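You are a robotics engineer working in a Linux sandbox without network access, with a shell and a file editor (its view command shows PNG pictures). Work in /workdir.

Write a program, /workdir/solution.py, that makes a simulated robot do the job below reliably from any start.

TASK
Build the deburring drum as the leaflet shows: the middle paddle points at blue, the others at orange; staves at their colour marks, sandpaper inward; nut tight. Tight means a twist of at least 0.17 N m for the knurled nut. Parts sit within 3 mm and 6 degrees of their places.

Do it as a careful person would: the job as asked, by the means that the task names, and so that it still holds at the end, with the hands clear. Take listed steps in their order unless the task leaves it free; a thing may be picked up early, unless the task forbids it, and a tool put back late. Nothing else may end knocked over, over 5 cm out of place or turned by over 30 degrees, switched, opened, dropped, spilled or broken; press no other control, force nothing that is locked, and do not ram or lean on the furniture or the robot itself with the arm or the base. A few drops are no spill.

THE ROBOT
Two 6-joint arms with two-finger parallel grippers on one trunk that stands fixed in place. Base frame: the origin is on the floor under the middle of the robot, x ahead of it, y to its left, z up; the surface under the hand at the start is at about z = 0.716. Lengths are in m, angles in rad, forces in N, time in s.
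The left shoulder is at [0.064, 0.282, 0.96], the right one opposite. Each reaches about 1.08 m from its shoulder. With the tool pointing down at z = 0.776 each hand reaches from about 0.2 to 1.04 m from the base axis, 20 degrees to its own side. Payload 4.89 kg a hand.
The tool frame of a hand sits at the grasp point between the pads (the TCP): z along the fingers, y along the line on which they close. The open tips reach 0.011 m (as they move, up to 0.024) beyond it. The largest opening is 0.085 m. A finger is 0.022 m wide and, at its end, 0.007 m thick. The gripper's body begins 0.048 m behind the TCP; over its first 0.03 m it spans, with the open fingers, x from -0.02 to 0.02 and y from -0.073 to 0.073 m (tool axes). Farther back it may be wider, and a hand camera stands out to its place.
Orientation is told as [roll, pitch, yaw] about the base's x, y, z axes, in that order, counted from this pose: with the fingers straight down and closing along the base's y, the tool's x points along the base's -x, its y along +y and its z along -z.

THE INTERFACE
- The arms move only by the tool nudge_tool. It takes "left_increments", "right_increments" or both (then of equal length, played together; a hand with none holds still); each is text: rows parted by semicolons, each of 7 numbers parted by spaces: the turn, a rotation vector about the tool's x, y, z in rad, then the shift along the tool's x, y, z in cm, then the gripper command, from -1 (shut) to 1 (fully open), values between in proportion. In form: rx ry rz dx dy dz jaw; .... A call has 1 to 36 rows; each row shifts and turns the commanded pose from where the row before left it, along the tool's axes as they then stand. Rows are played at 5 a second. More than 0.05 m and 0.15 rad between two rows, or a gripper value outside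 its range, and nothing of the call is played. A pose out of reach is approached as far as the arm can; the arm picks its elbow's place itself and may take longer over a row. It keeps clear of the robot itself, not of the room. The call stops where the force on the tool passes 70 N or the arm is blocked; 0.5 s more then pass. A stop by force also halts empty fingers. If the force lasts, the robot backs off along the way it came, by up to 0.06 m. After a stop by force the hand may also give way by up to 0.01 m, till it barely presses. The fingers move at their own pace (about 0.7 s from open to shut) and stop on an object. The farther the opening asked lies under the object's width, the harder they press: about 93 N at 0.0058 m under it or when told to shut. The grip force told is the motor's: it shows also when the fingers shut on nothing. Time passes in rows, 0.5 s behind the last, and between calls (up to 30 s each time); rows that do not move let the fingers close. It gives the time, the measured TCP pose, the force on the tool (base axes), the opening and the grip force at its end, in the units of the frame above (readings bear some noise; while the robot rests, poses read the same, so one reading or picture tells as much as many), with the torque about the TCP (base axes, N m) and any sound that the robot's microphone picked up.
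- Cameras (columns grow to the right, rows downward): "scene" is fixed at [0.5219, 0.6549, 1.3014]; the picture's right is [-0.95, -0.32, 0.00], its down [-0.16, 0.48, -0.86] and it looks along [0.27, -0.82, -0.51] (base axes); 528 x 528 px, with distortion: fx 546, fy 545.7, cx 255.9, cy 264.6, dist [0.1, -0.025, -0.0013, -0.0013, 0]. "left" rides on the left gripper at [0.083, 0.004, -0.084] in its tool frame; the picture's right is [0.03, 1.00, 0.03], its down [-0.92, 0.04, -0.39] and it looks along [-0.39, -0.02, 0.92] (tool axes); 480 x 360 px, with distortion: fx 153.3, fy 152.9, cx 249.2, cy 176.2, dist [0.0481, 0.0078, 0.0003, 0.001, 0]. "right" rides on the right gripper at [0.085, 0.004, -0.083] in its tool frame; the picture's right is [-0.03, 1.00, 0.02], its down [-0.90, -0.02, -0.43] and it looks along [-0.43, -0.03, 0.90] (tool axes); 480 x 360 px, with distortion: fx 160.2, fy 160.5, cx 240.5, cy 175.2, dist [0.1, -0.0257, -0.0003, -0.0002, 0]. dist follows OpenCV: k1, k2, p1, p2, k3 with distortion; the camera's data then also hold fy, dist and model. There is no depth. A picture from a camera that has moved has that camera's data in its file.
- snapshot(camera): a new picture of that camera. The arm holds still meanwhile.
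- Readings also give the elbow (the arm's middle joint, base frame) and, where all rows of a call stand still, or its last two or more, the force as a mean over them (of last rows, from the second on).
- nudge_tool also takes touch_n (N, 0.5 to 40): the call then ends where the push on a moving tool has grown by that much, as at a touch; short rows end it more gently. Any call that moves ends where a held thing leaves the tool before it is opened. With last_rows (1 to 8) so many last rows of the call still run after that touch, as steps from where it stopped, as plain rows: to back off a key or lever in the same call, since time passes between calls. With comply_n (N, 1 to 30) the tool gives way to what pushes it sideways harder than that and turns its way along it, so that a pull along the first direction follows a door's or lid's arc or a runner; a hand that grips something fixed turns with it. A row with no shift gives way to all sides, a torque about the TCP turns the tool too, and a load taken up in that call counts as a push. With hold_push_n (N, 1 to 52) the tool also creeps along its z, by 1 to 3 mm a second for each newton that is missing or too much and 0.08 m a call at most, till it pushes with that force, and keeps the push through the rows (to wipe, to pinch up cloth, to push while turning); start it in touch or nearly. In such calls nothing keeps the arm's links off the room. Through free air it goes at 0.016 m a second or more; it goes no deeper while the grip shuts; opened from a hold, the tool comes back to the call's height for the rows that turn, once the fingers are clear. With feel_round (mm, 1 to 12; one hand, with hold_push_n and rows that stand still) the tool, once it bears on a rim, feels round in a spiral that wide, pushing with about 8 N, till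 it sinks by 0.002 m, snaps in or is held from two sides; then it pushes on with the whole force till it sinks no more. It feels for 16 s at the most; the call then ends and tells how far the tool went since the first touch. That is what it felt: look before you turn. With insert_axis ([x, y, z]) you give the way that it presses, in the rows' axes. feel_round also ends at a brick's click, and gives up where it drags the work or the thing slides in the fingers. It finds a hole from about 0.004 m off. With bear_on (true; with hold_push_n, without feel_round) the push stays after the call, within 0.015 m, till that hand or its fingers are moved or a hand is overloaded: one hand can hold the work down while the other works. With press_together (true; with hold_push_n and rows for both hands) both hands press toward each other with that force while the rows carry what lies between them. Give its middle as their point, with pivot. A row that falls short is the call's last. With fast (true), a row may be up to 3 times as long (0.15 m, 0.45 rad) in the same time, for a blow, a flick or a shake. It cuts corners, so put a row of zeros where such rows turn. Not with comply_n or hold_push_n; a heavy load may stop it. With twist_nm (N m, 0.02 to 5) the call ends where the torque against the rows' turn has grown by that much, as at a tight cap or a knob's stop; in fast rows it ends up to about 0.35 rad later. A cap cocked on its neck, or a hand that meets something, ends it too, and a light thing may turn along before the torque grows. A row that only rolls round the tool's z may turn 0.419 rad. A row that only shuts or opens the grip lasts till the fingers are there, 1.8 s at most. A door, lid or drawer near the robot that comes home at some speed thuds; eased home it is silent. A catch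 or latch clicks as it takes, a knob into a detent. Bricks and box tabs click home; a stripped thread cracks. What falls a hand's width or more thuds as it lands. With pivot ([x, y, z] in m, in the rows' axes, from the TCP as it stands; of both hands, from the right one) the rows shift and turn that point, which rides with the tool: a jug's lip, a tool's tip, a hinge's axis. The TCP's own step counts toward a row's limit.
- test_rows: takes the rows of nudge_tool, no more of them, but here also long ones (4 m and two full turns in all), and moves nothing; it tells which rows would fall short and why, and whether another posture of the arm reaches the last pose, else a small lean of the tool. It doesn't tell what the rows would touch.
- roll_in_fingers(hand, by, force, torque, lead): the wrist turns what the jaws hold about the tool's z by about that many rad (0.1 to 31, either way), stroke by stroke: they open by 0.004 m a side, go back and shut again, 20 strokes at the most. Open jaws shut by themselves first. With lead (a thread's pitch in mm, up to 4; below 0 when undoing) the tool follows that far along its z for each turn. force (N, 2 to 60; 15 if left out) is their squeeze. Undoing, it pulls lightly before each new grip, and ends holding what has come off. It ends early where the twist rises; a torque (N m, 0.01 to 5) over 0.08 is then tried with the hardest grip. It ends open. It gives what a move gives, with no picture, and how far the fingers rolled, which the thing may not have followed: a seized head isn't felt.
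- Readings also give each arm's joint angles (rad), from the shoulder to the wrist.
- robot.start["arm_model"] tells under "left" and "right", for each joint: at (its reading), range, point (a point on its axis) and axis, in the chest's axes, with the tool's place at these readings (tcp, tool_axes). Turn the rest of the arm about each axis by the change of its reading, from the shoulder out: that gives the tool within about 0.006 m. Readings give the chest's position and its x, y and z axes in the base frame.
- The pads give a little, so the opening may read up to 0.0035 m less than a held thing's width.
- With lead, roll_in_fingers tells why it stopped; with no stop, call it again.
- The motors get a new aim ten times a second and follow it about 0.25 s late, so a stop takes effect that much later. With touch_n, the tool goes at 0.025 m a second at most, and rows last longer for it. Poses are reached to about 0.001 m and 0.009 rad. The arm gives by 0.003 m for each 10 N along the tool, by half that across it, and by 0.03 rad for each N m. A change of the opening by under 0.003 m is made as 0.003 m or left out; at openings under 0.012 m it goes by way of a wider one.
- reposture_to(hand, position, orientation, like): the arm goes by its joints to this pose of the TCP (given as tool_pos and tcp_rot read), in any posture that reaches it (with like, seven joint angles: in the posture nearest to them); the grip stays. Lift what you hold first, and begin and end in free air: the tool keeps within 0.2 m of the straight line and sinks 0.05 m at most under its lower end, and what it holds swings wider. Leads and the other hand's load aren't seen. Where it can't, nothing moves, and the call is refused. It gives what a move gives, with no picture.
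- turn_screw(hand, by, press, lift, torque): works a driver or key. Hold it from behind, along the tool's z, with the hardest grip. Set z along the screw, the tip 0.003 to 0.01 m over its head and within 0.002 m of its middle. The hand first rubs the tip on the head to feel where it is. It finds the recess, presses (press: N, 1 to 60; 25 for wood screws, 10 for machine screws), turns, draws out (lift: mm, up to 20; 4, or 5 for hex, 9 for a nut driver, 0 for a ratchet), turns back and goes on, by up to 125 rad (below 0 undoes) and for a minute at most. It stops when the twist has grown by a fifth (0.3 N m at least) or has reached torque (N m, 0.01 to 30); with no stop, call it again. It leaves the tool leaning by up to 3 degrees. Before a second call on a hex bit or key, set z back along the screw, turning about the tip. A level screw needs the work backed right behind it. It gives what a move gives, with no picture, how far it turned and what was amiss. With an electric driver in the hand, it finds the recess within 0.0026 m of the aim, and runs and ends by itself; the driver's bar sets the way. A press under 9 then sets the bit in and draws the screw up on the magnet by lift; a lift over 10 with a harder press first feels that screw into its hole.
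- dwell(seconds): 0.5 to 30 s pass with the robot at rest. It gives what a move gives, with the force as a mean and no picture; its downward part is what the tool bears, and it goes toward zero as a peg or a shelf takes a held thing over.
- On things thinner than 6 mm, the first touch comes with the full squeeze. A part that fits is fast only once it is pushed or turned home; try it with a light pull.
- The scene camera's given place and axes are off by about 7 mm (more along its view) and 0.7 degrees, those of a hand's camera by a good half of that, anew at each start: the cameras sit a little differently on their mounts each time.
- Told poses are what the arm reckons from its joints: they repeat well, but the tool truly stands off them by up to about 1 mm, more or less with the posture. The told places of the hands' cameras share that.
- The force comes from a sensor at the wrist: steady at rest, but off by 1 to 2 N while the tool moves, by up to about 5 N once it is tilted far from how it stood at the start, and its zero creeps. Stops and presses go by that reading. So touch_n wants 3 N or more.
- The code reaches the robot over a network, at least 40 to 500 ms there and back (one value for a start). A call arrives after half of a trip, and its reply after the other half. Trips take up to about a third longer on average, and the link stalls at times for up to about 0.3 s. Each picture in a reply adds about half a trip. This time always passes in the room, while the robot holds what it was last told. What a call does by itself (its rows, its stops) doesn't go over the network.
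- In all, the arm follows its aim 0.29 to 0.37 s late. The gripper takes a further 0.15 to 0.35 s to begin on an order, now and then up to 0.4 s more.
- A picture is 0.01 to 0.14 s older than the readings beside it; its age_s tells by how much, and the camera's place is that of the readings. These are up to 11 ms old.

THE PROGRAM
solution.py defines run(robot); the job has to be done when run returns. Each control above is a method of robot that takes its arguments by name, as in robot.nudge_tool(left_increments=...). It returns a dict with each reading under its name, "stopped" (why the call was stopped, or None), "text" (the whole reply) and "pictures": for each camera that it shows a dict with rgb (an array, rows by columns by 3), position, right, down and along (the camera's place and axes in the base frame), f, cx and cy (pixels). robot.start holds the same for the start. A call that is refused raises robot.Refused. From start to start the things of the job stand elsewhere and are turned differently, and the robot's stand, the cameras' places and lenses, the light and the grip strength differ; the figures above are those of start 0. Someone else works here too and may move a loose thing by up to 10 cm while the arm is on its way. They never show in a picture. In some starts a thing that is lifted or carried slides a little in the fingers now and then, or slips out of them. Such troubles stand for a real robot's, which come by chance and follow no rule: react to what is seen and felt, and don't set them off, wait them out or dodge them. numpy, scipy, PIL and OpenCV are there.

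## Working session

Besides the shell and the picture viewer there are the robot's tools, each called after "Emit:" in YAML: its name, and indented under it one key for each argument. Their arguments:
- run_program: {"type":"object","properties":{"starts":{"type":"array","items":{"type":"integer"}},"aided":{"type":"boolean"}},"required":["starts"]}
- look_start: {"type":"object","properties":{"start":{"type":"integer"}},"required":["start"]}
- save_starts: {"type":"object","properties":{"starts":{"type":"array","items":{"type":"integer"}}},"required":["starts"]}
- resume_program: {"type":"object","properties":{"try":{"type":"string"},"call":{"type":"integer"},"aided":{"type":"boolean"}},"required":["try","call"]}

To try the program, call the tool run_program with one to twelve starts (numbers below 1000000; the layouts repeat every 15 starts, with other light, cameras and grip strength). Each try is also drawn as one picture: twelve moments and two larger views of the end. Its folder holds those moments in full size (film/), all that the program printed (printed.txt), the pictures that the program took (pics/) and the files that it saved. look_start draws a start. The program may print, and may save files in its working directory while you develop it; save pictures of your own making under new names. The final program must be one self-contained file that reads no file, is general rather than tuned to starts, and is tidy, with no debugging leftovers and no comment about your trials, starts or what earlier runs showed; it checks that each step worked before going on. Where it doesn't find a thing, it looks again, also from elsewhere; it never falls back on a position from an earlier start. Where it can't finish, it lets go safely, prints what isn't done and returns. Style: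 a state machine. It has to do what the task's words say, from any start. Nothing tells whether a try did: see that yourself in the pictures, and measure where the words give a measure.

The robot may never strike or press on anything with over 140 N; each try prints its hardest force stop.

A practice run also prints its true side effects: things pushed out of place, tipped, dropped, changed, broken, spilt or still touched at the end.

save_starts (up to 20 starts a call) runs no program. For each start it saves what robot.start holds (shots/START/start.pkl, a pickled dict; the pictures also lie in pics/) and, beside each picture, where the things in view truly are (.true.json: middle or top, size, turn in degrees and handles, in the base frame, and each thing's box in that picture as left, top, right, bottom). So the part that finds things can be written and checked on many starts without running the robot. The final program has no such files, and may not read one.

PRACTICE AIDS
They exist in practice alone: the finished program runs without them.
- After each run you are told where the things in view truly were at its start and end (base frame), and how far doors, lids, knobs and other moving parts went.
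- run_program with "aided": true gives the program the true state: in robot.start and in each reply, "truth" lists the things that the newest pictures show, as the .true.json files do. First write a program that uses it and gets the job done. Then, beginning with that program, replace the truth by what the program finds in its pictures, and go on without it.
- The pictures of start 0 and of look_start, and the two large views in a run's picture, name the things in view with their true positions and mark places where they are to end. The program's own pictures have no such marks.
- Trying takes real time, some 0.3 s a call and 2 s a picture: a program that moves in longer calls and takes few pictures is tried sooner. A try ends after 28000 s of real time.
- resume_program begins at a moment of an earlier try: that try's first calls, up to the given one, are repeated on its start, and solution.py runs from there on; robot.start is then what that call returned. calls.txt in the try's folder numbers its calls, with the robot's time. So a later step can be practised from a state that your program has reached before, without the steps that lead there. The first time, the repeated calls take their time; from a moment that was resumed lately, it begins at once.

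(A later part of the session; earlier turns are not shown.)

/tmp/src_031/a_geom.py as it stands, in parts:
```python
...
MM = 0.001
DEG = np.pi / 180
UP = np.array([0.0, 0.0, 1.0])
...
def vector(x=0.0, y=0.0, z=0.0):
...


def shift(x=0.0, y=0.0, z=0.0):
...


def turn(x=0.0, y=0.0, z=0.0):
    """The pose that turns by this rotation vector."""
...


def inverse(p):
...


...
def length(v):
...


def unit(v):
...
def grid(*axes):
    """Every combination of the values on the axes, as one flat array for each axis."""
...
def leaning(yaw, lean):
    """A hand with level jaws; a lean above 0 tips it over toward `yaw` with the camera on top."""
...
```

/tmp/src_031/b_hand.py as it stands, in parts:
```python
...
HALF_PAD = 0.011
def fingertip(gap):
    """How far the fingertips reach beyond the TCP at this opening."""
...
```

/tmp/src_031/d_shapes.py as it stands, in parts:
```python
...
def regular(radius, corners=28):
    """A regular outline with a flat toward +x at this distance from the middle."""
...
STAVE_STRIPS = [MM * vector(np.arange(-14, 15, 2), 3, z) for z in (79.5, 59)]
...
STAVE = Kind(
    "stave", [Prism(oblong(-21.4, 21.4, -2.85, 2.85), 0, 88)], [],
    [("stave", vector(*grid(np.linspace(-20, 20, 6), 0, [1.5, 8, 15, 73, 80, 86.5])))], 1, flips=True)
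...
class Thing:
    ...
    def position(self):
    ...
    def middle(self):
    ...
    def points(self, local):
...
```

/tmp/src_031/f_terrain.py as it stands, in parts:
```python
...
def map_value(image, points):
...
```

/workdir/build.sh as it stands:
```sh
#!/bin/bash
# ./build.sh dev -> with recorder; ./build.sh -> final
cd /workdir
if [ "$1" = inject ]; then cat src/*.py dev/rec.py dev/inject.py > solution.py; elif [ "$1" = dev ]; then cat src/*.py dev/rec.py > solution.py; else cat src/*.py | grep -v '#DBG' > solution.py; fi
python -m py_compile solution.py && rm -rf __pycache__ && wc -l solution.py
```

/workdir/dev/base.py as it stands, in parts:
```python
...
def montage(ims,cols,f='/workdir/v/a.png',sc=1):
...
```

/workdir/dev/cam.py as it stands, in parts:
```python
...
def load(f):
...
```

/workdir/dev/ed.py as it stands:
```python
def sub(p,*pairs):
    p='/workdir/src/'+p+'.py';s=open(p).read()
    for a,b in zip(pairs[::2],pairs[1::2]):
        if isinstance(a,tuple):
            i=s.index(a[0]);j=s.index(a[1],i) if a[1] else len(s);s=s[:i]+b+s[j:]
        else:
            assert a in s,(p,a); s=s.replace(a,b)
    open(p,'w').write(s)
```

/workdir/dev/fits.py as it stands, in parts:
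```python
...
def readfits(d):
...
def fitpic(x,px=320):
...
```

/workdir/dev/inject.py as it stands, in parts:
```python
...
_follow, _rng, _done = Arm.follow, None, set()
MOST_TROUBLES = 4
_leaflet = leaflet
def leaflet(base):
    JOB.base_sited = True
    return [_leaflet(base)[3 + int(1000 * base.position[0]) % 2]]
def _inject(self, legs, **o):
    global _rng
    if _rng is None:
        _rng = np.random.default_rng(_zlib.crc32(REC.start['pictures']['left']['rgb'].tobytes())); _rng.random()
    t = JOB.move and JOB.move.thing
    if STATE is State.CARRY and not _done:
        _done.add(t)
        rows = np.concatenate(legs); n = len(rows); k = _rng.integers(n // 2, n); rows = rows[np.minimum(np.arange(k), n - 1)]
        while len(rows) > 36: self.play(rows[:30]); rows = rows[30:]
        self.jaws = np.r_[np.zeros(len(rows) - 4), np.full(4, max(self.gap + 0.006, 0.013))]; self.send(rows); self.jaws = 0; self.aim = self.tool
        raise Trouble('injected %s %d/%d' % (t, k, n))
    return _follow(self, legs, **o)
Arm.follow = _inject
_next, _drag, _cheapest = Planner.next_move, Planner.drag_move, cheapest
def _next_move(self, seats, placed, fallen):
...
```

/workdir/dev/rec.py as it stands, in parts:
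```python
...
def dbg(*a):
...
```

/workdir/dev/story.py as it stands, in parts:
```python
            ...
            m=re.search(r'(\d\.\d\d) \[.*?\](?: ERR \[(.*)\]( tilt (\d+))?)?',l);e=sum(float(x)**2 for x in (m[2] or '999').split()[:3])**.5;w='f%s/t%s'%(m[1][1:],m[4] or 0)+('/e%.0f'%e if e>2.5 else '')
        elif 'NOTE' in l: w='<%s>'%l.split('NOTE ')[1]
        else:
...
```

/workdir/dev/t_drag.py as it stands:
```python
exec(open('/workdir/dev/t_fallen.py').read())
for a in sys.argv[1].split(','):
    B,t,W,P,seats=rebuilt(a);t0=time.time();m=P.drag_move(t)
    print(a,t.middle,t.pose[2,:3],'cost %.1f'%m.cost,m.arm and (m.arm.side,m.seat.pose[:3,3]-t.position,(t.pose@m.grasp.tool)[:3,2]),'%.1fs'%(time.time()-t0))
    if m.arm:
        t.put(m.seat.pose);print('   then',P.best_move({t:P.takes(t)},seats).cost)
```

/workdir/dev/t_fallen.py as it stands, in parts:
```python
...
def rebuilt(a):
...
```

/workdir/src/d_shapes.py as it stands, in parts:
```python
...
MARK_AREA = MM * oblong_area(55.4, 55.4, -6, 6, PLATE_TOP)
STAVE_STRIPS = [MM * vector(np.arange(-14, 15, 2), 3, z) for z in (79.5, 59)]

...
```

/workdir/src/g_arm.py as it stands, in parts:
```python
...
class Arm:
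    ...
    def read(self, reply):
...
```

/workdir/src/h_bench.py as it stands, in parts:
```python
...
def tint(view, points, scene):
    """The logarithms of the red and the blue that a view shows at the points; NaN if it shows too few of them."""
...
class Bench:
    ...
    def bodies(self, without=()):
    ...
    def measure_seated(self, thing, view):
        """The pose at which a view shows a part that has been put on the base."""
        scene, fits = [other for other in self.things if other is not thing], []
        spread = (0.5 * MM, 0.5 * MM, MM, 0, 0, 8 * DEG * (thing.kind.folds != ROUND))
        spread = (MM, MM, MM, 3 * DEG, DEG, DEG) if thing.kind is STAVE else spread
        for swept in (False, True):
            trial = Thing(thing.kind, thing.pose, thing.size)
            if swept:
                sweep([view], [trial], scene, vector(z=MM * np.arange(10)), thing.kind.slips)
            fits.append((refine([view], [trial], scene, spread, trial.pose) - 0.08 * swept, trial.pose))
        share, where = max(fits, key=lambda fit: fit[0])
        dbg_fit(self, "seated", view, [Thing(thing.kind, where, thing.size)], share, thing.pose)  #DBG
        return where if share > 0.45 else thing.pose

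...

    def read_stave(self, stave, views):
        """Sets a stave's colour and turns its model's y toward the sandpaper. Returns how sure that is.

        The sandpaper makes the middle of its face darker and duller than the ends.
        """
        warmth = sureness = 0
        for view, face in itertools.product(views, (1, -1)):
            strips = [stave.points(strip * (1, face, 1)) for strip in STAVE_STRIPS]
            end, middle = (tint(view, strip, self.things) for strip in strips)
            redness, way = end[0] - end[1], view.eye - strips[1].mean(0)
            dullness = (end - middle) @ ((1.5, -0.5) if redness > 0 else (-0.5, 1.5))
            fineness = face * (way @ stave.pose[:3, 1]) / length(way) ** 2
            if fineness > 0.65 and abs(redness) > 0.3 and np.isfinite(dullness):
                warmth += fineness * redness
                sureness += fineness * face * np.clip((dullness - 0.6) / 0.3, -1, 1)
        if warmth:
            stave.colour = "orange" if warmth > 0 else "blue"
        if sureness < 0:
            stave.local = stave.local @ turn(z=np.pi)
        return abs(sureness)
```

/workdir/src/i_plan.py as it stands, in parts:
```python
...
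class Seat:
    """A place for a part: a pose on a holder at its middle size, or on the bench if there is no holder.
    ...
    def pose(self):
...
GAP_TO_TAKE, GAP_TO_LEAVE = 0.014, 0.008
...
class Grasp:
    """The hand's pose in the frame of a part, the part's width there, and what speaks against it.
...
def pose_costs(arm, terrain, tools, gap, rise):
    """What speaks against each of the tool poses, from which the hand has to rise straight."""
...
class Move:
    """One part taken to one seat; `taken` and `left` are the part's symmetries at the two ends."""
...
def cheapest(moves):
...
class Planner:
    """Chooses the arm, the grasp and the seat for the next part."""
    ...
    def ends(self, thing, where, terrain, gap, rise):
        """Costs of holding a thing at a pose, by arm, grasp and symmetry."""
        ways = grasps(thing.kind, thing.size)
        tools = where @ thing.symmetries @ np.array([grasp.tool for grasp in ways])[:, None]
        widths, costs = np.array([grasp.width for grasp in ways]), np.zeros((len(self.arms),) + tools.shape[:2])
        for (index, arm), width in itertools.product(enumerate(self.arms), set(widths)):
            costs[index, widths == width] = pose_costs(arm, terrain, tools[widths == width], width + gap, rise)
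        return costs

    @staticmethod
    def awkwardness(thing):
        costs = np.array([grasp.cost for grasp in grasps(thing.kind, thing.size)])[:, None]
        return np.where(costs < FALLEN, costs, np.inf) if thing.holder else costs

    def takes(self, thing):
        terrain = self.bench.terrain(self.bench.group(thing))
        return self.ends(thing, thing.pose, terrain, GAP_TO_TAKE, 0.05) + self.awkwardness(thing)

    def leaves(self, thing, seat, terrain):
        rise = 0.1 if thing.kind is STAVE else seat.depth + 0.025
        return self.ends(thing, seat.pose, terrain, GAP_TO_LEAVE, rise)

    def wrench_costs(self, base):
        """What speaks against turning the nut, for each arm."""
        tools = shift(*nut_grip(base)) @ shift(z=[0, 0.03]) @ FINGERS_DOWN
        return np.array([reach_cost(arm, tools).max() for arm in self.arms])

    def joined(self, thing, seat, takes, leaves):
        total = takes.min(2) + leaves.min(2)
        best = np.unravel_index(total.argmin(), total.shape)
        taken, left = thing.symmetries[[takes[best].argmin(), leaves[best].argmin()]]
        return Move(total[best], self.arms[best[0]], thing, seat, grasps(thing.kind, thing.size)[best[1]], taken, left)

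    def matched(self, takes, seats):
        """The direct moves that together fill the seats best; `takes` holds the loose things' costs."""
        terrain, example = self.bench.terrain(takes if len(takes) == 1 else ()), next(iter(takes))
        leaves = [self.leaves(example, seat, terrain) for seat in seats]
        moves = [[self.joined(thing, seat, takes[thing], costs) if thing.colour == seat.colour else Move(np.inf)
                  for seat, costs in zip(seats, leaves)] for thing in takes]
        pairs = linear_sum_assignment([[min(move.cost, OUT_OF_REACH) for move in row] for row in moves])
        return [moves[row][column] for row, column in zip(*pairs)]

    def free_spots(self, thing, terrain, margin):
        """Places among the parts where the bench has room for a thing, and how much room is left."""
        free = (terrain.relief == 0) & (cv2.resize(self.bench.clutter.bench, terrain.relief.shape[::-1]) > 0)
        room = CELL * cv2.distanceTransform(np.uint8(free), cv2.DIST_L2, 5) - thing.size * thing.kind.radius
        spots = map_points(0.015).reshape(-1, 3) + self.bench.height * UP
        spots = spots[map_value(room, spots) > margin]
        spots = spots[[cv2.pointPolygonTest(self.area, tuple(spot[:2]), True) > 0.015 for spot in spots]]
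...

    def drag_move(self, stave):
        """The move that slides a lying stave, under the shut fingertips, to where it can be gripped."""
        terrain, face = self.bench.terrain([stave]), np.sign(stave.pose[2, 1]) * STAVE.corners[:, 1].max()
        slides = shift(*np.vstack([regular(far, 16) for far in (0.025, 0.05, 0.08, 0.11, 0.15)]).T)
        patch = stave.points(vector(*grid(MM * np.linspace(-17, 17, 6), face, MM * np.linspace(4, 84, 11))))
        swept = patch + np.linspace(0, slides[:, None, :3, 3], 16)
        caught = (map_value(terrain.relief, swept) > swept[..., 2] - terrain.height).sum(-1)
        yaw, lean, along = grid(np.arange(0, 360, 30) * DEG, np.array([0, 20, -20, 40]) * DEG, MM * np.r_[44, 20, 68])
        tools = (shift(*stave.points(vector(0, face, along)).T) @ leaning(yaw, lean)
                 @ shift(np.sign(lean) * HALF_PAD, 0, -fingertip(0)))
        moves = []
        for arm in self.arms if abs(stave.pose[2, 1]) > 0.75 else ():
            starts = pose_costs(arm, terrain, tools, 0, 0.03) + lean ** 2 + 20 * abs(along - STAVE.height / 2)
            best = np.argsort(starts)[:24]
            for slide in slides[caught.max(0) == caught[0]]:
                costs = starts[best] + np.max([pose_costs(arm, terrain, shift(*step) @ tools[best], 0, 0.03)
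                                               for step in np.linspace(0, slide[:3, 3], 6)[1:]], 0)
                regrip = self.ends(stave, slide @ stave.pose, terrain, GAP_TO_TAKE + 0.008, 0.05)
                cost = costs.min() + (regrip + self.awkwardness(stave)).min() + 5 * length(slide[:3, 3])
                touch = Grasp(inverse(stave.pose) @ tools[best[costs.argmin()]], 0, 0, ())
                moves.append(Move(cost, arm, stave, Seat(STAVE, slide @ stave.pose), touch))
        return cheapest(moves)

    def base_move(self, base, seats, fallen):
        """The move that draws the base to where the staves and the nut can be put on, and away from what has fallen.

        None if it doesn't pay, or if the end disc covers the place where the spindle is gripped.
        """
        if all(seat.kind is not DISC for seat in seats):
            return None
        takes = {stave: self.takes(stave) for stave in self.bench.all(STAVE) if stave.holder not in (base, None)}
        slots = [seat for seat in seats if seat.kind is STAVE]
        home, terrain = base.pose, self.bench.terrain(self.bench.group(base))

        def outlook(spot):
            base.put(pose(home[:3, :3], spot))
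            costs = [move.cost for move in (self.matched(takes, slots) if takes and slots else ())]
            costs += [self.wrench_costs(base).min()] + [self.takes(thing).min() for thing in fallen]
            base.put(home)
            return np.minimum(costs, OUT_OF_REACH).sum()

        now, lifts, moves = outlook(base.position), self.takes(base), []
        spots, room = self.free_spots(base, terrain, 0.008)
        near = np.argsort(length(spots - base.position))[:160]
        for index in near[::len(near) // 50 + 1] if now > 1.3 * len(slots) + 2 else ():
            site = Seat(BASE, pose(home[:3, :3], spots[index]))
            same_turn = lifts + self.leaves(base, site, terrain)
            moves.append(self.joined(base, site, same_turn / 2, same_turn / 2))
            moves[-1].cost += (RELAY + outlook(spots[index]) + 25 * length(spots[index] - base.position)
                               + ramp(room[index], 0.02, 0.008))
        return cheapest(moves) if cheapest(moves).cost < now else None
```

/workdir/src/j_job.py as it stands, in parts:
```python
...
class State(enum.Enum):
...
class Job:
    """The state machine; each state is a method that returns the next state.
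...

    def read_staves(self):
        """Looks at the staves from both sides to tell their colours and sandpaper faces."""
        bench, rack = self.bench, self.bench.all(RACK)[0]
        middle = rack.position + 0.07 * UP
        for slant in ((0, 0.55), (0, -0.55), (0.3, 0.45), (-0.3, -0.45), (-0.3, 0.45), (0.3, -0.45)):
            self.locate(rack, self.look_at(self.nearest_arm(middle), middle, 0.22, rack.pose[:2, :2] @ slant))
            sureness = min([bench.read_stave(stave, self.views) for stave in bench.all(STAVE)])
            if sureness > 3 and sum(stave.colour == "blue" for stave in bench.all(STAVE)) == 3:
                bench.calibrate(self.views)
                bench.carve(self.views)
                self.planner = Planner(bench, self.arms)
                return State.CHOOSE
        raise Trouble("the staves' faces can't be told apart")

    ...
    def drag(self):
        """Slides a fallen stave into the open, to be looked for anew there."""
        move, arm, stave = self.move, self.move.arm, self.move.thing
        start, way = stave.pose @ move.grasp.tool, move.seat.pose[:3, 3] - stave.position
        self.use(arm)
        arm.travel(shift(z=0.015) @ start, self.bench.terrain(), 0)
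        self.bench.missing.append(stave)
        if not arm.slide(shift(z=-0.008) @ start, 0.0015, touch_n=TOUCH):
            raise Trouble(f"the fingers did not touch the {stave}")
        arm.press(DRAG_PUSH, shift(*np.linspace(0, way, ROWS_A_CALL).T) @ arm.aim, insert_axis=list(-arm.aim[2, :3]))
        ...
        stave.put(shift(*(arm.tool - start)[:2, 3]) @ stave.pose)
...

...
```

View /workdir/v/a.png

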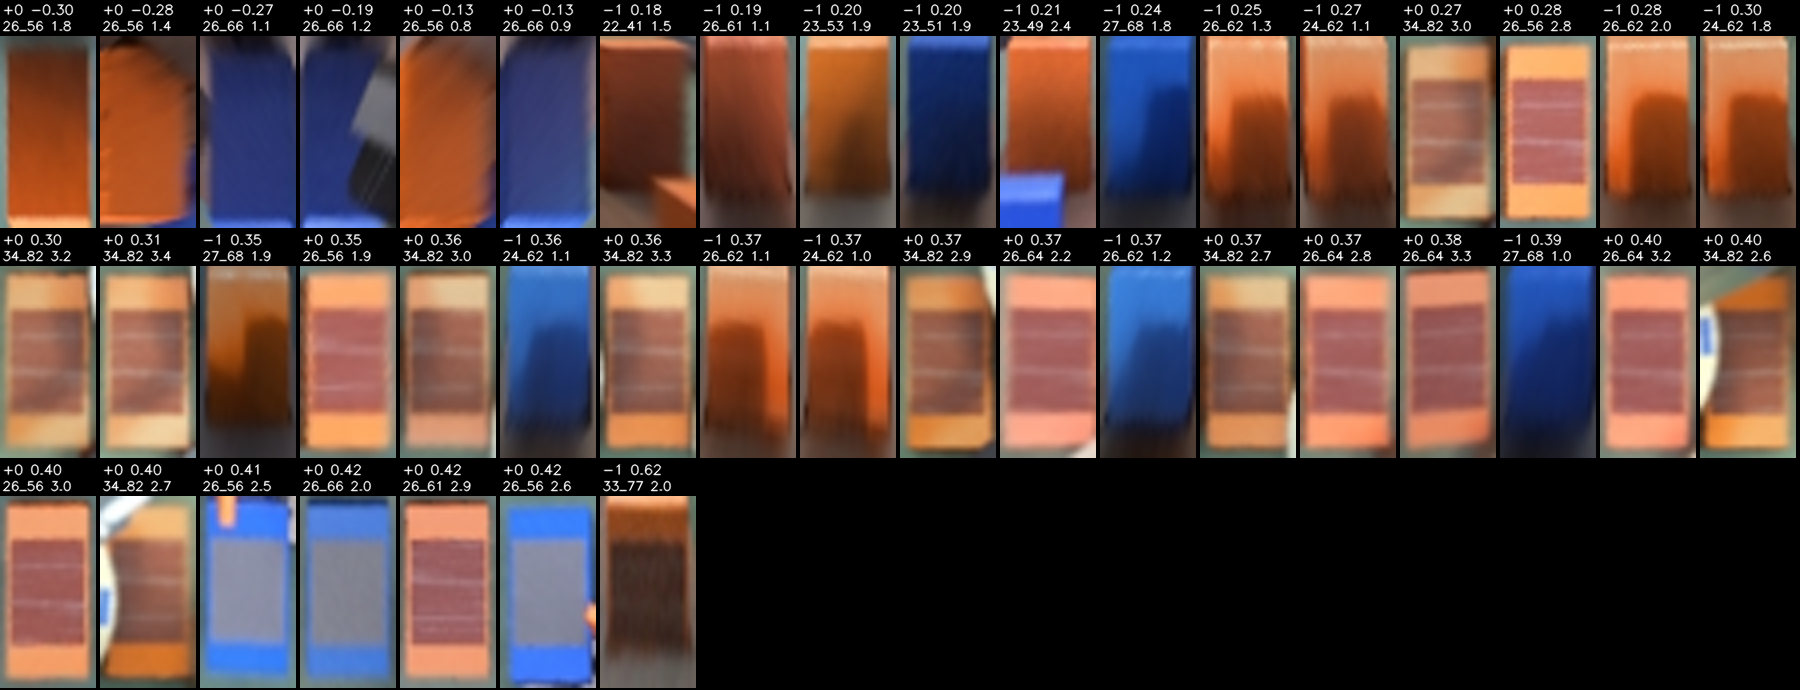

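```bash
cd /workdir && export OMP_NUM_THREADS=1 OPENBLAS_NUM_THREADS=1 && python - <<'E'
import pickle,numpy as np
np.set_printoptions(precision=2,suppress=True,linewidth=170)
out=pickle.load(open('/tmp/read4.pkl','rb'))
C=np.array([r['c'] for r in out]);lab=np.array([r['lab'] for r in out]);D=C[:,0]-C[:,1];red=C[:,0,0]-C[:,0,2]
own=np.where(red>0,D[:,0],D[:,2]);fin=np.array([r['fin'] for r in out])
lab=np.where(lab==0,np.where(own>.25,1,-1),lab);lab[own>.5]=1
P=np.log(np.array([r['pic'] for r in out])+8)[:,:,5:19]
O=np.where(red[:,None,None]>0,P[...,0],P[...,2]);q=[0,.5,2,50,98,99.5,100]
for a,b in ((6,16),(7,14),(8,13),(9,12)):
  for pc in (20,50):
    for name,f in (('own',np.percentile(O[:,a]-O[:,b],pc,axis=1)),('max',np.percentile((P[:,a]-P[:,b]).max(-1),pc,axis=1))):
        print(a,b,pc,name,'paper',np.percentile(f[lab>0],q[:4]),'plain',np.percentile(f[lab<0],q[3:]))
print(np.sort(abs(red))[:10])
E
```

```text
6 16 20 own paper [0.02 0.26 0.32 0.65] plain [0.03 0.16 0.18 0.21]
6 16 20 max paper [0.02 0.35 0.4  0.65] plain [0.04 0.48 0.79 1.03]
6 16 50 own paper [0.27 0.31 0.38 0.67] plain [0.04 0.23 0.35 0.38]
6 16 50 max paper [0.27 0.39 0.42 0.67] plain [0.05 0.51 1.23 1.33]
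7 14 20 own paper [0.09 0.29 0.34 0.61] plain [0.02 0.1  0.11 0.13]
7 14 20 max paper [0.19 0.33 0.39 0.61] plain [0.02 0.29 0.45 0.51]
7 14 50 own paper [0.3  0.34 0.38 0.63] plain [0.03 0.12 0.19 0.25]
7 14 50 max paper [0.34 0.39 0.41 0.64] plain [0.04 0.34 0.71 1.04]
8 13 20 own paper [0.05 0.24 0.29 0.55] plain [0.01 0.07 0.08 0.09]
8 13 20 max paper [0.07 0.24 0.29 0.56] plain [0.01 0.2  0.29 0.34]
8 13 50 own paper [0.25 0.26 0.31 0.57] plain [0.02 0.09 0.12 0.18]
8 13 50 max paper [0.25 0.26 0.31 0.58] plain [0.03 0.24 0.41 0.77]
9 12 20 own paper [0.02 0.08 0.15 0.42] plain [0.   0.04 0.05 0.05]
9 12 20 max paper [0.02 0.08 0.15 0.43] plain [0.01 0.12 0.16 0.18]
9 12 50 own paper [0.08 0.14 0.19 0.44] plain [0.01 0.05 0.07 0.1 ]
9 12 50 max paper [0.08 0.14 0.19 0.46] plain [0.02 0.15 0.21 0.48]
[0.37 0.43 0.46 0.48 0.49 0.49 0.49 0.5  0.51 0.51]
```

```bash
cd /workdir && export OMP_NUM_THREADS=1 OPENBLAS_NUM_THREADS=1 && python - <<'E'
exec(open('/workdir/dev/ed.py').read())
sub('d_shapes','for z in (79.5, 59)','for z in (76.5, 64.5)')
sub('h_bench',
('    def read_stave','        if warmth:'),'''    def read_stave(self, stave, views):
        """Sets a stave's colour and turns its model's y toward the sandpaper. Returns how sure that is.

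        The stave's own colour falls off sharply at the border of the sandpaper.
        """
        warmth = sureness = 0
        for view, face in itertools.product(views, (1, -1)):
            strips = [stave.points(strip * (1, face, 1)) for strip in STAVE_STRIPS]
            outside, inside = (tint(view, strip, self.things) for strip in strips)
            redness, way = outside[0] - outside[1], view.eye - strips[1].mean(0)
            fall = (outside - inside)[0 if redness > 0 else 1]
            fineness = face * (way @ stave.pose[:3, 1]) / length(way) ** 2
            if fineness > 0.8 and abs(redness) > 0.3 and np.isfinite(fall):
                warmth += fineness * redness
                sureness += fineness * face * np.clip((fall - 0.22) / 0.12, -1, 1)
''',
'spread, trial.pose) - 0.08 * swept','spread, trial.pose) - 0.2 * swept')
E
cat > /tmp/t.py <<'E'
exec(open('/workdir/dev/t_fallen.py').read())
B,t,W,P,seats=rebuilt('034_81');stave=t;self=P
terrain, face = self.bench.terrain([stave]), np.sign(stave.pose[2, 1]) * STAVE.corners[:, 1].max()
yaw, lean, along = grid(np.arange(0, 360, 30) * DEG, np.array([0, 20, -20, 40]) * DEG, MM * np.r_[44, 20, 68])
tools = (shift(*stave.points(vector(0, face, along)).T) @ leaning(yaw, lean) @ shift(np.sign(lean) * HALF_PAD, 0, -fingertip(0)))
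for arm in P.arms: print(np.isfinite(pose_costs(arm,terrain,tools,0,.03)).sum())
for s in regular(.04,8): print(s,P.ends(t,shift(*s)@t.pose,terrain,.022,.05).min())
print(np.vstack(t.bodies())[:,2]-B.height)
E
python /tmp/t.py
```

```text
69
96
[0.04  0.017 0.   ] inf
[0.017 0.04  0.   ] inf
[-0.017  0.04   0.   ] inf
[-0.04   0.017  0.   ] inf
[-0.04  -0.017  0.   ] inf
[-0.017 -0.04   0.   ] inf
[ 0.017 -0.04   0.   ] inf
[ 0.04  -0.017  0.   ] inf
[0.029 0.005 0.    0.024 0.029 0.005 0.    0.024]
```

```bash
cd /workdir && export OMP_NUM_THREADS=1 OPENBLAS_NUM_THREADS=1 && python - <<'E'
exec(open('/workdir/dev/ed.py').read())
sub('i_plan',
('    def drag_move(self','    def base_move(self'),'''    @staticmethod
    def open_ways(stave, terrain):
        """The level shifts by which a lying stave slides onto the bare bench without running into anything."""
        ways = np.vstack([regular(far, 16) for far in (0.025, 0.05, 0.08, 0.11, 0.15)])
        patch = stave.points(vector(*grid(MM * np.linspace(-17, 17, 6), 0, MM * np.linspace(4, 84, 11))))
        relief = map_value(terrain.relief, patch + np.linspace(0, ways[:, None], 16))
        caught = (terrain.height + relief > patch[:, 2] + 0.003).sum(-1)
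        return ways[(caught.max(0) == caught[0]) & ~relief[-1].any(-1)]

    def drag_move(self, stave):
        """The move that slides a lying stave, under the shut fingertips, to where it can be gripped."""
        terrain, face = self.bench.terrain([stave]), np.sign(stave.pose[2, 1]) * STAVE.corners[:, 1].max()
        normal, moves = unit(face * stave.pose[:3, 1]), []
        flat = (shift(*stave.middle) @ turn(*unit(np.cross(normal, UP)) * np.arccos(min(normal[2], 1)))
                @ shift(*-stave.middle) @ stave.pose)
        yaw, lean, along = grid(np.arange(0, 360, 30) * DEG, np.r_[0, 20, -20, 40] * DEG, np.r_[0, 24, -24] * MM)
        tools = (shift(*stave.points(vector(0, face, STAVE.height / 2 + along)).T) @ leaning(yaw, lean)
                 @ shift(np.sign(lean) * HALF_PAD, 0, -fingertip(0)))
        starts = [pose_costs(arm, terrain, tools, 0, 0.03) + lean ** 2 + 20 * abs(along) for arm in self.arms]
        ways = self.open_ways(stave, terrain) + (terrain.height + abs(face) - stave.middle[2]) * UP
        for way in ways if normal[2] > 0.7 else ():
            seat = Seat(STAVE, shift(*way) @ flat)
            regrip = (self.ends(stave, seat.pose, terrain, GAP_TO_TAKE + 0.008, 0.05) + self.awkwardness(stave)).min()
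            for arm, start in zip(self.arms, starts):
                best = np.argsort(start)[:24]
                costs = start[best] + np.max([pose_costs(arm, terrain, shift(*step) @ tools[best], 0, 0.03)
                                              for step in np.linspace(0, way, 5)[1:]], 0)
                touch = Grasp(inverse(stave.pose) @ tools[best[costs.argmin()]], 0, 0, ())
                moves.append(Move(costs.min() + regrip + 5 * length(way), arm, stave, seat, touch))
        return cheapest(moves)

''')
sub('j_job','move.seat.pose[:3, 3] - stave.position\n','move.seat.pose[:2, 3] - stave.position[:2]\n')
E
python dev/t_drag.py 034_81,025_35,026_57,026_62,033_81,033_77,033_80; python dev/t_drag2.py 025_35,034_81,034_83
python - <<'E'
s=open('/workdir/dev/inject.py').read()
s=s[:s.index('_next, _drag, _cheapest')]+'''_next = Planner.next_move
def _next_move(self, seats, placed, fallen):
    if fallen: dbg('NOTE takes %.1f' % self.takes(fallen[0]).min(), 'up %.1f' % fallen[0].pose[2, 1])
    return _next(self, seats, placed, fallen)
Planner.next_move = _next_move
def _tighten(self): self.nut_tight = True; return State.LEAVE
Job.tighten = _tighten
'''
s=s.replace("if STATE is State.CARRY and not _done:","if STATE is State.CARRY and t not in _done and t.kind is STAVE:").replace("k = _rng.integers(n // 2, n)","k = _rng.integers(max(n // 3, 5), n + 2)").replace("JOB.base_sited = True\n    ","").replace("MOST_TROUBLES = 4","MOST_TROUBLES = 5")
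open('/workdir/dev/inject.py','w').write(s)
E
./build.sh inject
```

```text
034_81 [ 0.805 -0.053  0.733] [-0.526 -0.85   0.001] cost 5.6 ('left', array([ 0.05 ,  0.01 , -0.012]), array([ 0.296, -0.171, -0.94 ])) 2.0s
   then 5.360424991904588
025_35 [0.768 0.235 0.714] [ 0.  1. -0.] cost 4.7 ('left', array([-0.014,  0.021,  0.   ]), array([-0., -0., -1.])) 4.7s
   then 8.21024219299855
026_57 [0.912 0.196 0.729] [-0.272  0.962  0.03 ] cost inf ('left', array([-0.005,  0.025, -0.005]), array([ 0.,  0., -1.])) 0.2s
   then inf
026_62 [0.917 0.034 0.723] [-0.  1.  0.] cost 5.9 ('right', array([-0.005, -0.025, -0.   ]), array([ 0.321,  0.557, -0.766])) 1.1s
   then 8.354768416790282
033_81 [0.767 0.027 0.737] [0.108 0.963 0.248] cost 5.4 ('left', array([ 0.021, -0.016, -0.004]), array([ 0.,  0., -1.])) 1.1s
   then inf
033_77 [0.746 0.121 0.739] [-0.105  0.962  0.254] cost 5.0 ('left', array([-0.069, -0.046, -0.004]), array([-0.,  0., -1.])) 0.8s
   then 7.548636288744632
033_80 [0.917 0.4   0.75 ] [0.88  0.002 0.474] cost inf None 0.1s
025_35 40 31 8
034_81 40 29 11
034_83 40 25 15
2236 solution.py
```

Emit:
run_program:
  starts: [81,82,84,85,86,87]
  aided: true

```text
start 81: the program ran to its end; ended at 491 s after 200 calls; force stops 0; side effects: none; picture: runs/035_start81/film.png
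truly, at the start (base frame, m): drum base middle [0.744, -0.11, 0.801], turned 22.0 degrees; sanding stave middle [0.764, 0.09, 0.771], turned -80.0 degrees; sanding stave middle [0.71, 0.08, 0.771], turned 99.0 degrees; sanding stave middle [0.819, 0.1, 0.771], turned -80.0 degrees; sanding stave middle [0.695, 0.159, 0.771], turned -80.0 degrees; sanding stave middle [0.804, 0.179, 0.771], turned -81.0 degrees; sanding stave middle [0.75, 0.169, 0.771], turned -80.0 degrees; drum paddle middle [0.599, 0.132, 0.73], turned 98.0 degrees; drum paddle middle [0.596, -0.25, 0.73], turned -88.0 degrees; drum paddle middle [0.586, -0.134, 0.73], turned -56.0 degrees; drum end disc middle [0.767, -0.306, 0.733], turned -157.0 degrees; ball bearing middle [0.569, -0.352, 0.723], turned 76.0 degrees; drive pulley middle [0.597, -0.033, 0.727], turned 119.0 degrees; knurled nut middle [0.625, -0.299, 0.726], turned -63.0 degrees; black plug middle [0.661, -0.408, 0.724], turned -35.0 degrees; green plug middle [0.783, -0.461, 0.723], turned 54.0 degrees
truly, at the end (base frame, m): drum base middle [0.743, -0.111, 0.801], turned 22.0 degrees; sanding stave middle [0.713, -0.15, 0.771], turned 142.0 degrees; sanding stave middle [0.722, 0.082, 0.771], turned 100.0 degrees; sanding stave middle [0.724, -0.066, 0.771], turned 22.0 degrees; sanding stave middle [0.711, 0.162, 0.771], turned -80.0 degrees; sanding stave middle [0.785, 0.15, 0.782], turned -86.0 degrees; sanding stave middle [0.76, 0.171, 0.771], turned -80.0 degrees; drum paddle middle [0.599, 0.132, 0.73], turned 98.0 degrees; drum paddle middle [0.596, -0.25, 0.73], turned -88.0 degrees; drum paddle middle [0.586, -0.134, 0.73], turned -56.0 degrees; drum end disc middle [0.767, -0.306, 0.733], turned -157.0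 degrees; ball bearing middle [0.569, -0.352, 0.723], turned 76.0 degrees; drive pulley middle [0.597, -0.033, 0.727], turned 119.0 degrees; knurled nut middle [0.625, -0.299, 0.726], turned -63.0 degrees; punch holder middle [0.539, 0.533, 0.725], turned -92.0 degrees; blue plug middle [0.569, -0.499, 0.723], turned -11.0 degrees

start 82: the program ran to its end; ended at 753 s after 293 calls; force stops 0; side effects: none; picture: runs/035_start82/film.png
truly, at the start (base frame, m): drum base middle [0.788, -0.113, 0.794], turned 113.0 degrees; sanding stave middle [0.749, 0.127, 0.765], turned -105.0 degrees; sanding stave middle [0.768, 0.205, 0.765], turned -104.0 degrees; sanding stave middle [0.695, 0.14, 0.765], turned -104.0 degrees; sanding stave middle [0.715, 0.219, 0.765], turned 76.0 degrees; sanding stave middle [0.822, 0.192, 0.765], turned 76.0 degrees; sanding stave middle [0.802, 0.113, 0.765], turned 76.0 degrees; drum paddle middle [0.59, -0.315, 0.724], turned 113.0 degrees; drum paddle middle [0.641, -0.031, 0.724], turned -49.0 degrees; drum paddle middle [0.608, -0.194, 0.724], turned 54.0 degrees; drum end disc middle [0.788, -0.296, 0.727], turned -7.0 degrees; ball bearing middle [0.595, -0.135, 0.717], turned 106.0 degrees; drive pulley middle [0.619, 0.152, 0.721], turned -90.0 degrees; knurled nut middle [0.673, -0.15, 0.721], turned -12.0 degrees; press punch middle [0.708, 0.381, 0.739], turned -103.0 degrees; thumb nut middle [0.666, 0.275, 0.721], turned -131.0 degrees
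truly, at the end (base frame, m): drum base middle [0.788, -0.116, 0.794], turned 113.0 degrees; sanding stave middle [0.794, -0.068, 0.765], turned 173.0 degrees; sanding stave middle [0.77, 0.205, 0.765], turned -104.0 degrees; sanding stave middle [0.827, -0.146, 0.765], turned 53.0 degrees; sanding stave middle [0.716, 0.219, 0.765], turned 76.0 degrees; sanding stave middle [0.743, -0.135, 0.765], turned 113.0 degrees; sanding stave middle [0.804, 0.114, 0.765], turned 76.0 degrees; drum paddle middle [0.59, -0.315, 0.724], turned 113.0 degrees; drum paddle middle [0.641, -0.031, 0.724], turned -49.0 degrees; drum paddle middle [0.608, -0.194, 0.724], turned 54.0 degrees; drum end disc middle [0.788, -0.296, 0.727], turned -7.0 degrees; ball bearing middle [0.595, -0.135, 0.717], turned 106.0 degrees; drive pulley middle [0.619, 0.152, 0.721], turned -90.0 degrees; knurled nut middle [0.673, -0.15, 0.721], turned -12.0 degrees; blue plug middle [0.536, -0.47, 0.717], turned -9.0 degrees; punch holder middle [0.678, 0.531, 0.718], turned -108.0 degrees

start 84: the program ran to its end; ended at 573 s after 222 calls; force stops 0; side effects: none; picture: runs/035_start84/film.png
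truly, at the start (base frame, m): drum base middle [0.816, -0.273, 0.788], turned -33.0 degrees; sanding stave middle [0.882, 0.015, 0.762], turned 64.0 degrees; sanding stave middle [0.838, 0.036, 0.762], turned 64.0 degrees; sanding stave middle [0.806, -0.028, 0.762], turned 64.0 degrees; sanding stave middle [0.85, -0.05, 0.762], turned 64.0 degrees; sanding stave middle [0.926, -0.007, 0.762], turned 64.0 degrees; sanding stave middle [0.894, -0.071, 0.762], turned 64.0 degrees; drum paddle middle [0.766, 0.067, 0.726], turned 51.0 degrees; drum paddle middle [0.681, -0.155, 0.726], turned -31.0 degrees; drum paddle middle [0.678, -0.343, 0.726], turned -139.0 degrees; drum end disc middle [0.727, -0.478, 0.729], turned -94.0 degrees; ball bearing middle [0.571, -0.407, 0.72], turned -6.0 degrees; drive pulley middle [0.601, -0.236, 0.723], turned -37.0 degrees; knurled nut middle [0.594, -0.364, 0.723], turned -126.0 degrees; press punch middle [0.774, 0.166, 0.744], turned -68.0 degrees; thumb nut middle [0.664, 0.184, 0.723], turned -156.0 degrees
truly, at the end (base frame, m): drum base middle [0.818, -0.275, 0.788], turned -33.0 degrees; sanding stave middle [0.881, 0.015, 0.762], turned 64.0 degrees; sanding stave middle [0.861, -0.277, 0.762], turned 87.0 degrees; sanding stave middle [0.806, -0.028, 0.762], turned 64.0 degrees; sanding stave middle [0.798, -0.237, 0.762], turned -152.0 degrees; sanding stave middle [0.925, -0.007, 0.762], turned 64.0 degrees; sanding stave middle [0.795, -0.312, 0.762], turned 147.0 degrees; drum paddle middle [0.681, -0.155, 0.726], turned -31.0 degrees; drum paddle middle [0.678, -0.343, 0.726], turned -139.0 degrees; drum end disc middle [0.727, -0.478, 0.729], turned -94.0 degrees; ball bearing middle [0.571, -0.407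, 0.72], turned -6.0 degrees; drive pulley middle [0.601, -0.236, 0.723], turned -37.0 degrees; knurled nut middle [0.594, -0.364, 0.723], turned -126.0 degrees; blue plug middle [0.487, -0.591, 0.72], turned -8.0 degrees; yellow plug middle [0.553, -0.608, 0.72], turned 23.0 degrees; red plug middle [0.512, -0.521, 0.72], turned -59.0 degrees

start 85: the program ran to its end; ended at 697 s after 239 calls; force stops 0; side effects: none; picture: runs/035_start85/film.png
truly, at the start (base frame, m): drum base middle [0.905, 0.038, 0.8], turned -89.0 degrees; sanding stave middle [0.743, 0.331, 0.773], turned 87.0 degrees; sanding stave middle [0.74, 0.26, 0.773], turned 87.0 degrees; sanding stave middle [0.792, 0.329, 0.773], turned 87.0 degrees; sanding stave middle [0.838, 0.256, 0.773], turned -93.0 degrees; sanding stave middle [0.789, 0.258, 0.773], turned 89.0 degrees; sanding stave middle [0.841, 0.327, 0.773], turned 87.0 degrees; drum paddle middle [0.705, 0.013, 0.737], turned -76.0 degrees; drum paddle middle [0.812, 0.067, 0.737], turned -77.0 degrees; drum paddle middle [0.822, -0.097, 0.737], turned 135.0 degrees; drum end disc middle [0.95, -0.111, 0.74], turned -77.0 degrees; ball bearing middle [0.735, -0.122, 0.731], turned 76.0 degrees; drive pulley middle [0.802, 0.144, 0.735], turned -79.0 degrees; knurled nut middle [0.776, -0.147, 0.734], turned 130.0 degrees; thumb nut middle [0.654, 0.438, 0.734], turned -124.0 degrees; press punch middle [0.628, 0.53, 0.754], turned -79.0 degrees
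truly, at the end (base frame, m): drum base middle [0.905, 0.039, 0.8], turned -88.0 degrees; sanding stave middle [0.743, 0.332, 0.773], turned 87.0 degrees; sanding stave middle [0.862, 0.038, 0.773], turned 92.0 degrees; sanding stave middle [0.792, 0.33, 0.773], turned 87.0 degrees; sanding stave middle [0.926, 0.077, 0.773], turned 151.0 degrees; sanding stave middle [0.789, 0.258, 0.773], turned 87.0 degrees; sanding stave middle [0.928, 0.002, 0.773], turned 32.0 degrees; drum paddle middle [0.705, 0.013, 0.737], turned -76.0 degrees; drum paddle middle [0.812, 0.067, 0.737], turned -78.0 degrees; drum paddle middle [0.822, -0.097, 0.737], turned 135.0 degrees; drum end disc middle [0.95, -0.111, 0.74], turned -77.0 degrees; ball bearing middle [0.735, -0.122, 0.731], turned 76.0 degrees; drive pulley middle [0.802, 0.144, 0.735], turned -78.0 degrees; knurled nut middle [0.776, -0.147, 0.734], turned 130.0 degrees; press punch middle [0.628, 0.53, 0.754], turned -79.0 degrees; press punch middle [0.665, 0.537, 0.754], turned -79.0 degrees

start 86: the program ran to its end; ended at 377 s after 148 calls; force stops 0; side effects: none; picture: runs/035_start86/film.png
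truly, at the start (base frame, m): drum base middle [0.82, 0.026, 0.801], turned -77.0 degrees; sanding stave middle [0.921, 0.215, 0.773], turned -126.0 degrees; sanding stave middle [0.839, 0.275, 0.773], turned 52.0 degrees; sanding stave middle [0.882, 0.335, 0.773], turned -126.0 degrees; sanding stave middle [0.965, 0.275, 0.773], turned -126.0 degrees; sanding stave middle [0.88, 0.245, 0.773], turned -126.0 degrees; sanding stave middle [0.924, 0.305, 0.773], turned 54.0 degrees; drum paddle middle [0.759, 0.282, 0.736], turned 39.0 degrees; drum paddle middle [0.707, 0.187, 0.736], turned 7.0 degrees; drum paddle middle [0.773, -0.114, 0.736], turned -109.0 degrees; drum end disc middle [0.88, -0.212, 0.739], turned -84.0 degrees; ball bearing middle [0.9, -0.079, 0.73], turned 61.0 degrees; drive pulley middle [0.65, -0.256, 0.733], turned 99.0 degrees; knurled nut middle [0.662, -0.077, 0.733], turned 8.0 degrees; thumb nut middle [0.686, 0.4, 0.733], turned -91.0 degrees; red plug middle [0.679, -0.317, 0.73], turned -30.0 degrees
truly, at the end (base frame, m): drum base middle [0.82, 0.026, 0.801], turned -77.0 degrees; sanding stave middle [0.892, 0.216, 0.779], turned -127.0 degrees; sanding stave middle [0.839, 0.275, 0.773], turned 52.0 degrees; sanding stave middle [0.864, 0.036, 0.773], turned -77.0 degrees; sanding stave middle [0.965, 0.275, 0.773], turned -126.0 degrees; sanding stave middle [0.877, 0.247, 0.773], turned -126.0 degrees; sanding stave middle [0.924, 0.305, 0.773], turned 54.0 degrees; drum paddle middle [0.759, 0.282, 0.736], turned 39.0 degrees; drum paddle middle [0.701, 0.196, 0.736], turned 6.0 degrees; drum paddle middle [0.773, -0.114, 0.736], turned -109.0 degrees; drum end disc middle [0.88, -0.212, 0.739], turned -84.0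 degrees; ball bearing middle [0.9, -0.079, 0.73], turned 61.0 degrees; drive pulley middle [0.65, -0.256, 0.733], turned 99.0 degrees; knurled nut middle [0.662, -0.077, 0.733], turned 8.0 degrees; blue plug middle [0.651, -0.373, 0.73], turned 26.0 degrees

start 87: the program ran to its end; ended at 489 s after 177 calls; force stops 0; side effects: none; picture: runs/035_start87/film.png
truly, at the start (base frame, m): drum base middle [0.833, 0.175, 0.794], turned 168.0 degrees; sanding stave middle [0.775, 0.359, 0.767], turned 113.0 degrees; sanding stave middle [0.683, 0.32, 0.767], turned 113.0 degrees; sanding stave middle [0.701, 0.406, 0.767], turned 113.0 degrees; sanding stave middle [0.729, 0.339, 0.767], turned 113.0 degrees; sanding stave middle [0.747, 0.426, 0.767], turned 113.0 degrees; sanding stave middle [0.655, 0.387, 0.767], turned 113.0 degrees; drum paddle middle [0.677, 0.189, 0.73], turned -104.0 degrees; drum paddle middle [0.764, -0.125, 0.73], turned 129.0 degrees; drum paddle middle [0.647, 0.019, 0.73], turned 90.0 degrees; drum end disc middle [0.839, -0.001, 0.734], turned 88.0 degrees; ball bearing middle [0.72, 0.002, 0.725], turned 6.0 degrees; drive pulley middle [0.593, 0.129, 0.728], turned -4.0 degrees; knurled nut middle [0.853, -0.102, 0.728], turned 165.0 degrees; press punch middle [0.594, 0.53, 0.745], turned -46.0 degrees; black plug middle [0.725, -0.214, 0.726], turned 69.0 degrees
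truly, at the end (base frame, m): drum base middle [0.832, 0.176, 0.794], turned 168.0 degrees; sanding stave middle [0.799, 0.205, 0.767], turned 48.0 degrees; sanding stave middle [0.683, 0.32, 0.767], turned 113.0 degrees; sanding stave middle [0.874, 0.19, 0.767], turned -72.0 degrees; sanding stave middle [0.729, 0.339, 0.767], turned 113.0 degrees; sanding stave middle [0.823, 0.133, 0.767], turned 169.0 degrees; sanding stave middle [0.655, 0.387, 0.767], turned 113.0 degrees; drum paddle middle [0.677, 0.189, 0.73], turned -104.0 degrees; drum paddle middle [0.764, -0.125, 0.73], turned 129.0 degrees; drum paddle middle [0.647, 0.019, 0.73], turned 90.0 degrees; drum end disc middle [0.839, -0.001, 0.734], turned 88.0 degrees; ball bearing middle [0.72, 0.002, 0.725], turned 6.0 degrees; drive pulley middle [0.593, 0.129, 0.728], turned -4.0 degrees; knurled nut middle [0.853, -0.102, 0.728], turned 165.0 degrees; press punch middle [0.594, 0.53, 0.745], turned -46.0 degrees; press punch middle [0.619, 0.554, 0.745], turned -46.0 degrees
```

```bash
cd /workdir && export OMP_NUM_THREADS=1 OPENBLAS_NUM_THREADS=1 && sed -i "s/elif 'NOTE' in l: w='<%s>'%l.split('NOTE ')\[1\]/elif 'NOTE' in l: w='<%s>'%l.split('NOTE ')[1].split('[')[0]/" dev/story.py; python dev/story.py 35 | cut -c1-900; cat > /tmp/t.py <<'E'
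exec(open('/workdir/dev/t_fallen.py').read())
ims=[]
for a in sys.argv[1].split(','):
    F=[x for x in readfits(R(a)) if x['tag']=='NOTE fallen']
    ims+=[fitpic(x) for x in F[-6:]]
montage(ims,6)
E
python /tmp/t.py 035_81,035_86
```

```text
035_81: stL30 
    inj@42 f.95/t29 f.96/t29 <takes 0.2 up -0.3> stL30 stR30 
    inj@91 f.96/t0 f.92/t0 <takes 5.3 up 0.0> stR-30c6 stL30 
    inj@140 f.96/t30 f.97/t30 <takes 1.3 up -0.5> stR30 !fingers did not close on orange stave@168 <takes 1.1 up -0.5> stR30 !fingers did not close on orange stave@178 <takes 1.1 up -0.5> stR30 !fingers did not close on orange stave@188 <takes 1.1 up -0.5> stR30 !fingers did not close on orange stave@198 | Not done: the orange stave is not on; the nut
035_82: stR30 
    inj@40 f.90/t90 f.83/t90 <takes inf up -1.0> stL25 
    inj@71 f.59/t90/e16 f.94/t90 <takes inf up -1.0> stL65c5 <takes inf up -1.0> stR30 
    inj@119 f.87/t90 f.83/t90 <takes 4.6 up -1.0> stL45c5 !fingers did not close on orange stave@147 f.81/t90 f.84/t90 <takes 7.0 up -1.0> STR85c14 <takes 4.6 up -1.0> stL45c5 <sunk -2.1> <takes inf up -1.0> <dragged > f.87/t90 f.79/t90 <takes 5.0 up -1.0> STR60c11 STL20 stR30 <sunk 0.1> | The drum is built and its nut is tight.
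035_84: stR38 
    inj@38 f.82/t76 f.83/t76 <takes 6.0 up -1.0> STR85c13 <takes 4.6 up -1.0> stL45c5 stR25 
    inj@102 f.85/t90 f.84/t90 <takes 5.0 up 1.0> STL-45c10 stR38 <sunk 0.1> stR46 
    inj@179 f.87/t90 f.92/t90 <takes 0.4 up -0.0> stR38 | The drum is built and its nut is tight.
035_85: stL38 
    inj@39 f.81/t90 f.88/t90 <takes inf up 1.0> stL46 
    inj@70 f.92/t90 f.81/t90 <takes inf up 1.0> stR45c5 <sunk -1.3> <takes inf up 1.0> stL-38 
    inj@126 f.84/t90 f.86/t90 <takes inf up 1.0> STL-60c11 <takes inf up 1.0> stL46 <takes inf up 1.0> <dragged > f.82/t90 f.83/t90 <takes 5.7 up 1.0> STL-45c10 stL-38 | The drum is built and its nut is tight.
035_86: stL-38 
    inj@41 f.78/t41 <takes inf up -0.6> stL-38 
    inj@71 f.84/t90 f.93/t90 <takes inf up -0.6> <dragged > f.93/t90 f.86/t90 <takes inf up -0.6> stL60c6 <takes inf up -0.6> !there is no way to put orange stave on@131 <takes inf up -0.6> !there is no way to put orange stave on@135 <takes inf up -0.6> !there is no way to put orange stave on@139 <takes inf up -0.6> !there is no way to put orange stave on@143 <takes inf up -0.6> !there is no way to put orange stave on@147 | Not done: the orange stave is not on; the ora
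035_87: stL38 
    inj@39 f.94/t0 f.96/t0 <takes 0.1 up -0.0> stL25 
    inj@87 f.64/t0/e7 f.92/t0 <takes 0.1 up -0.0> stL25 stL-38 
    inj@137 f.96/t26 f.93/t26 <takes 4.6 up -0.4> stL45c5 | The drum is built and its nut is tight.
```

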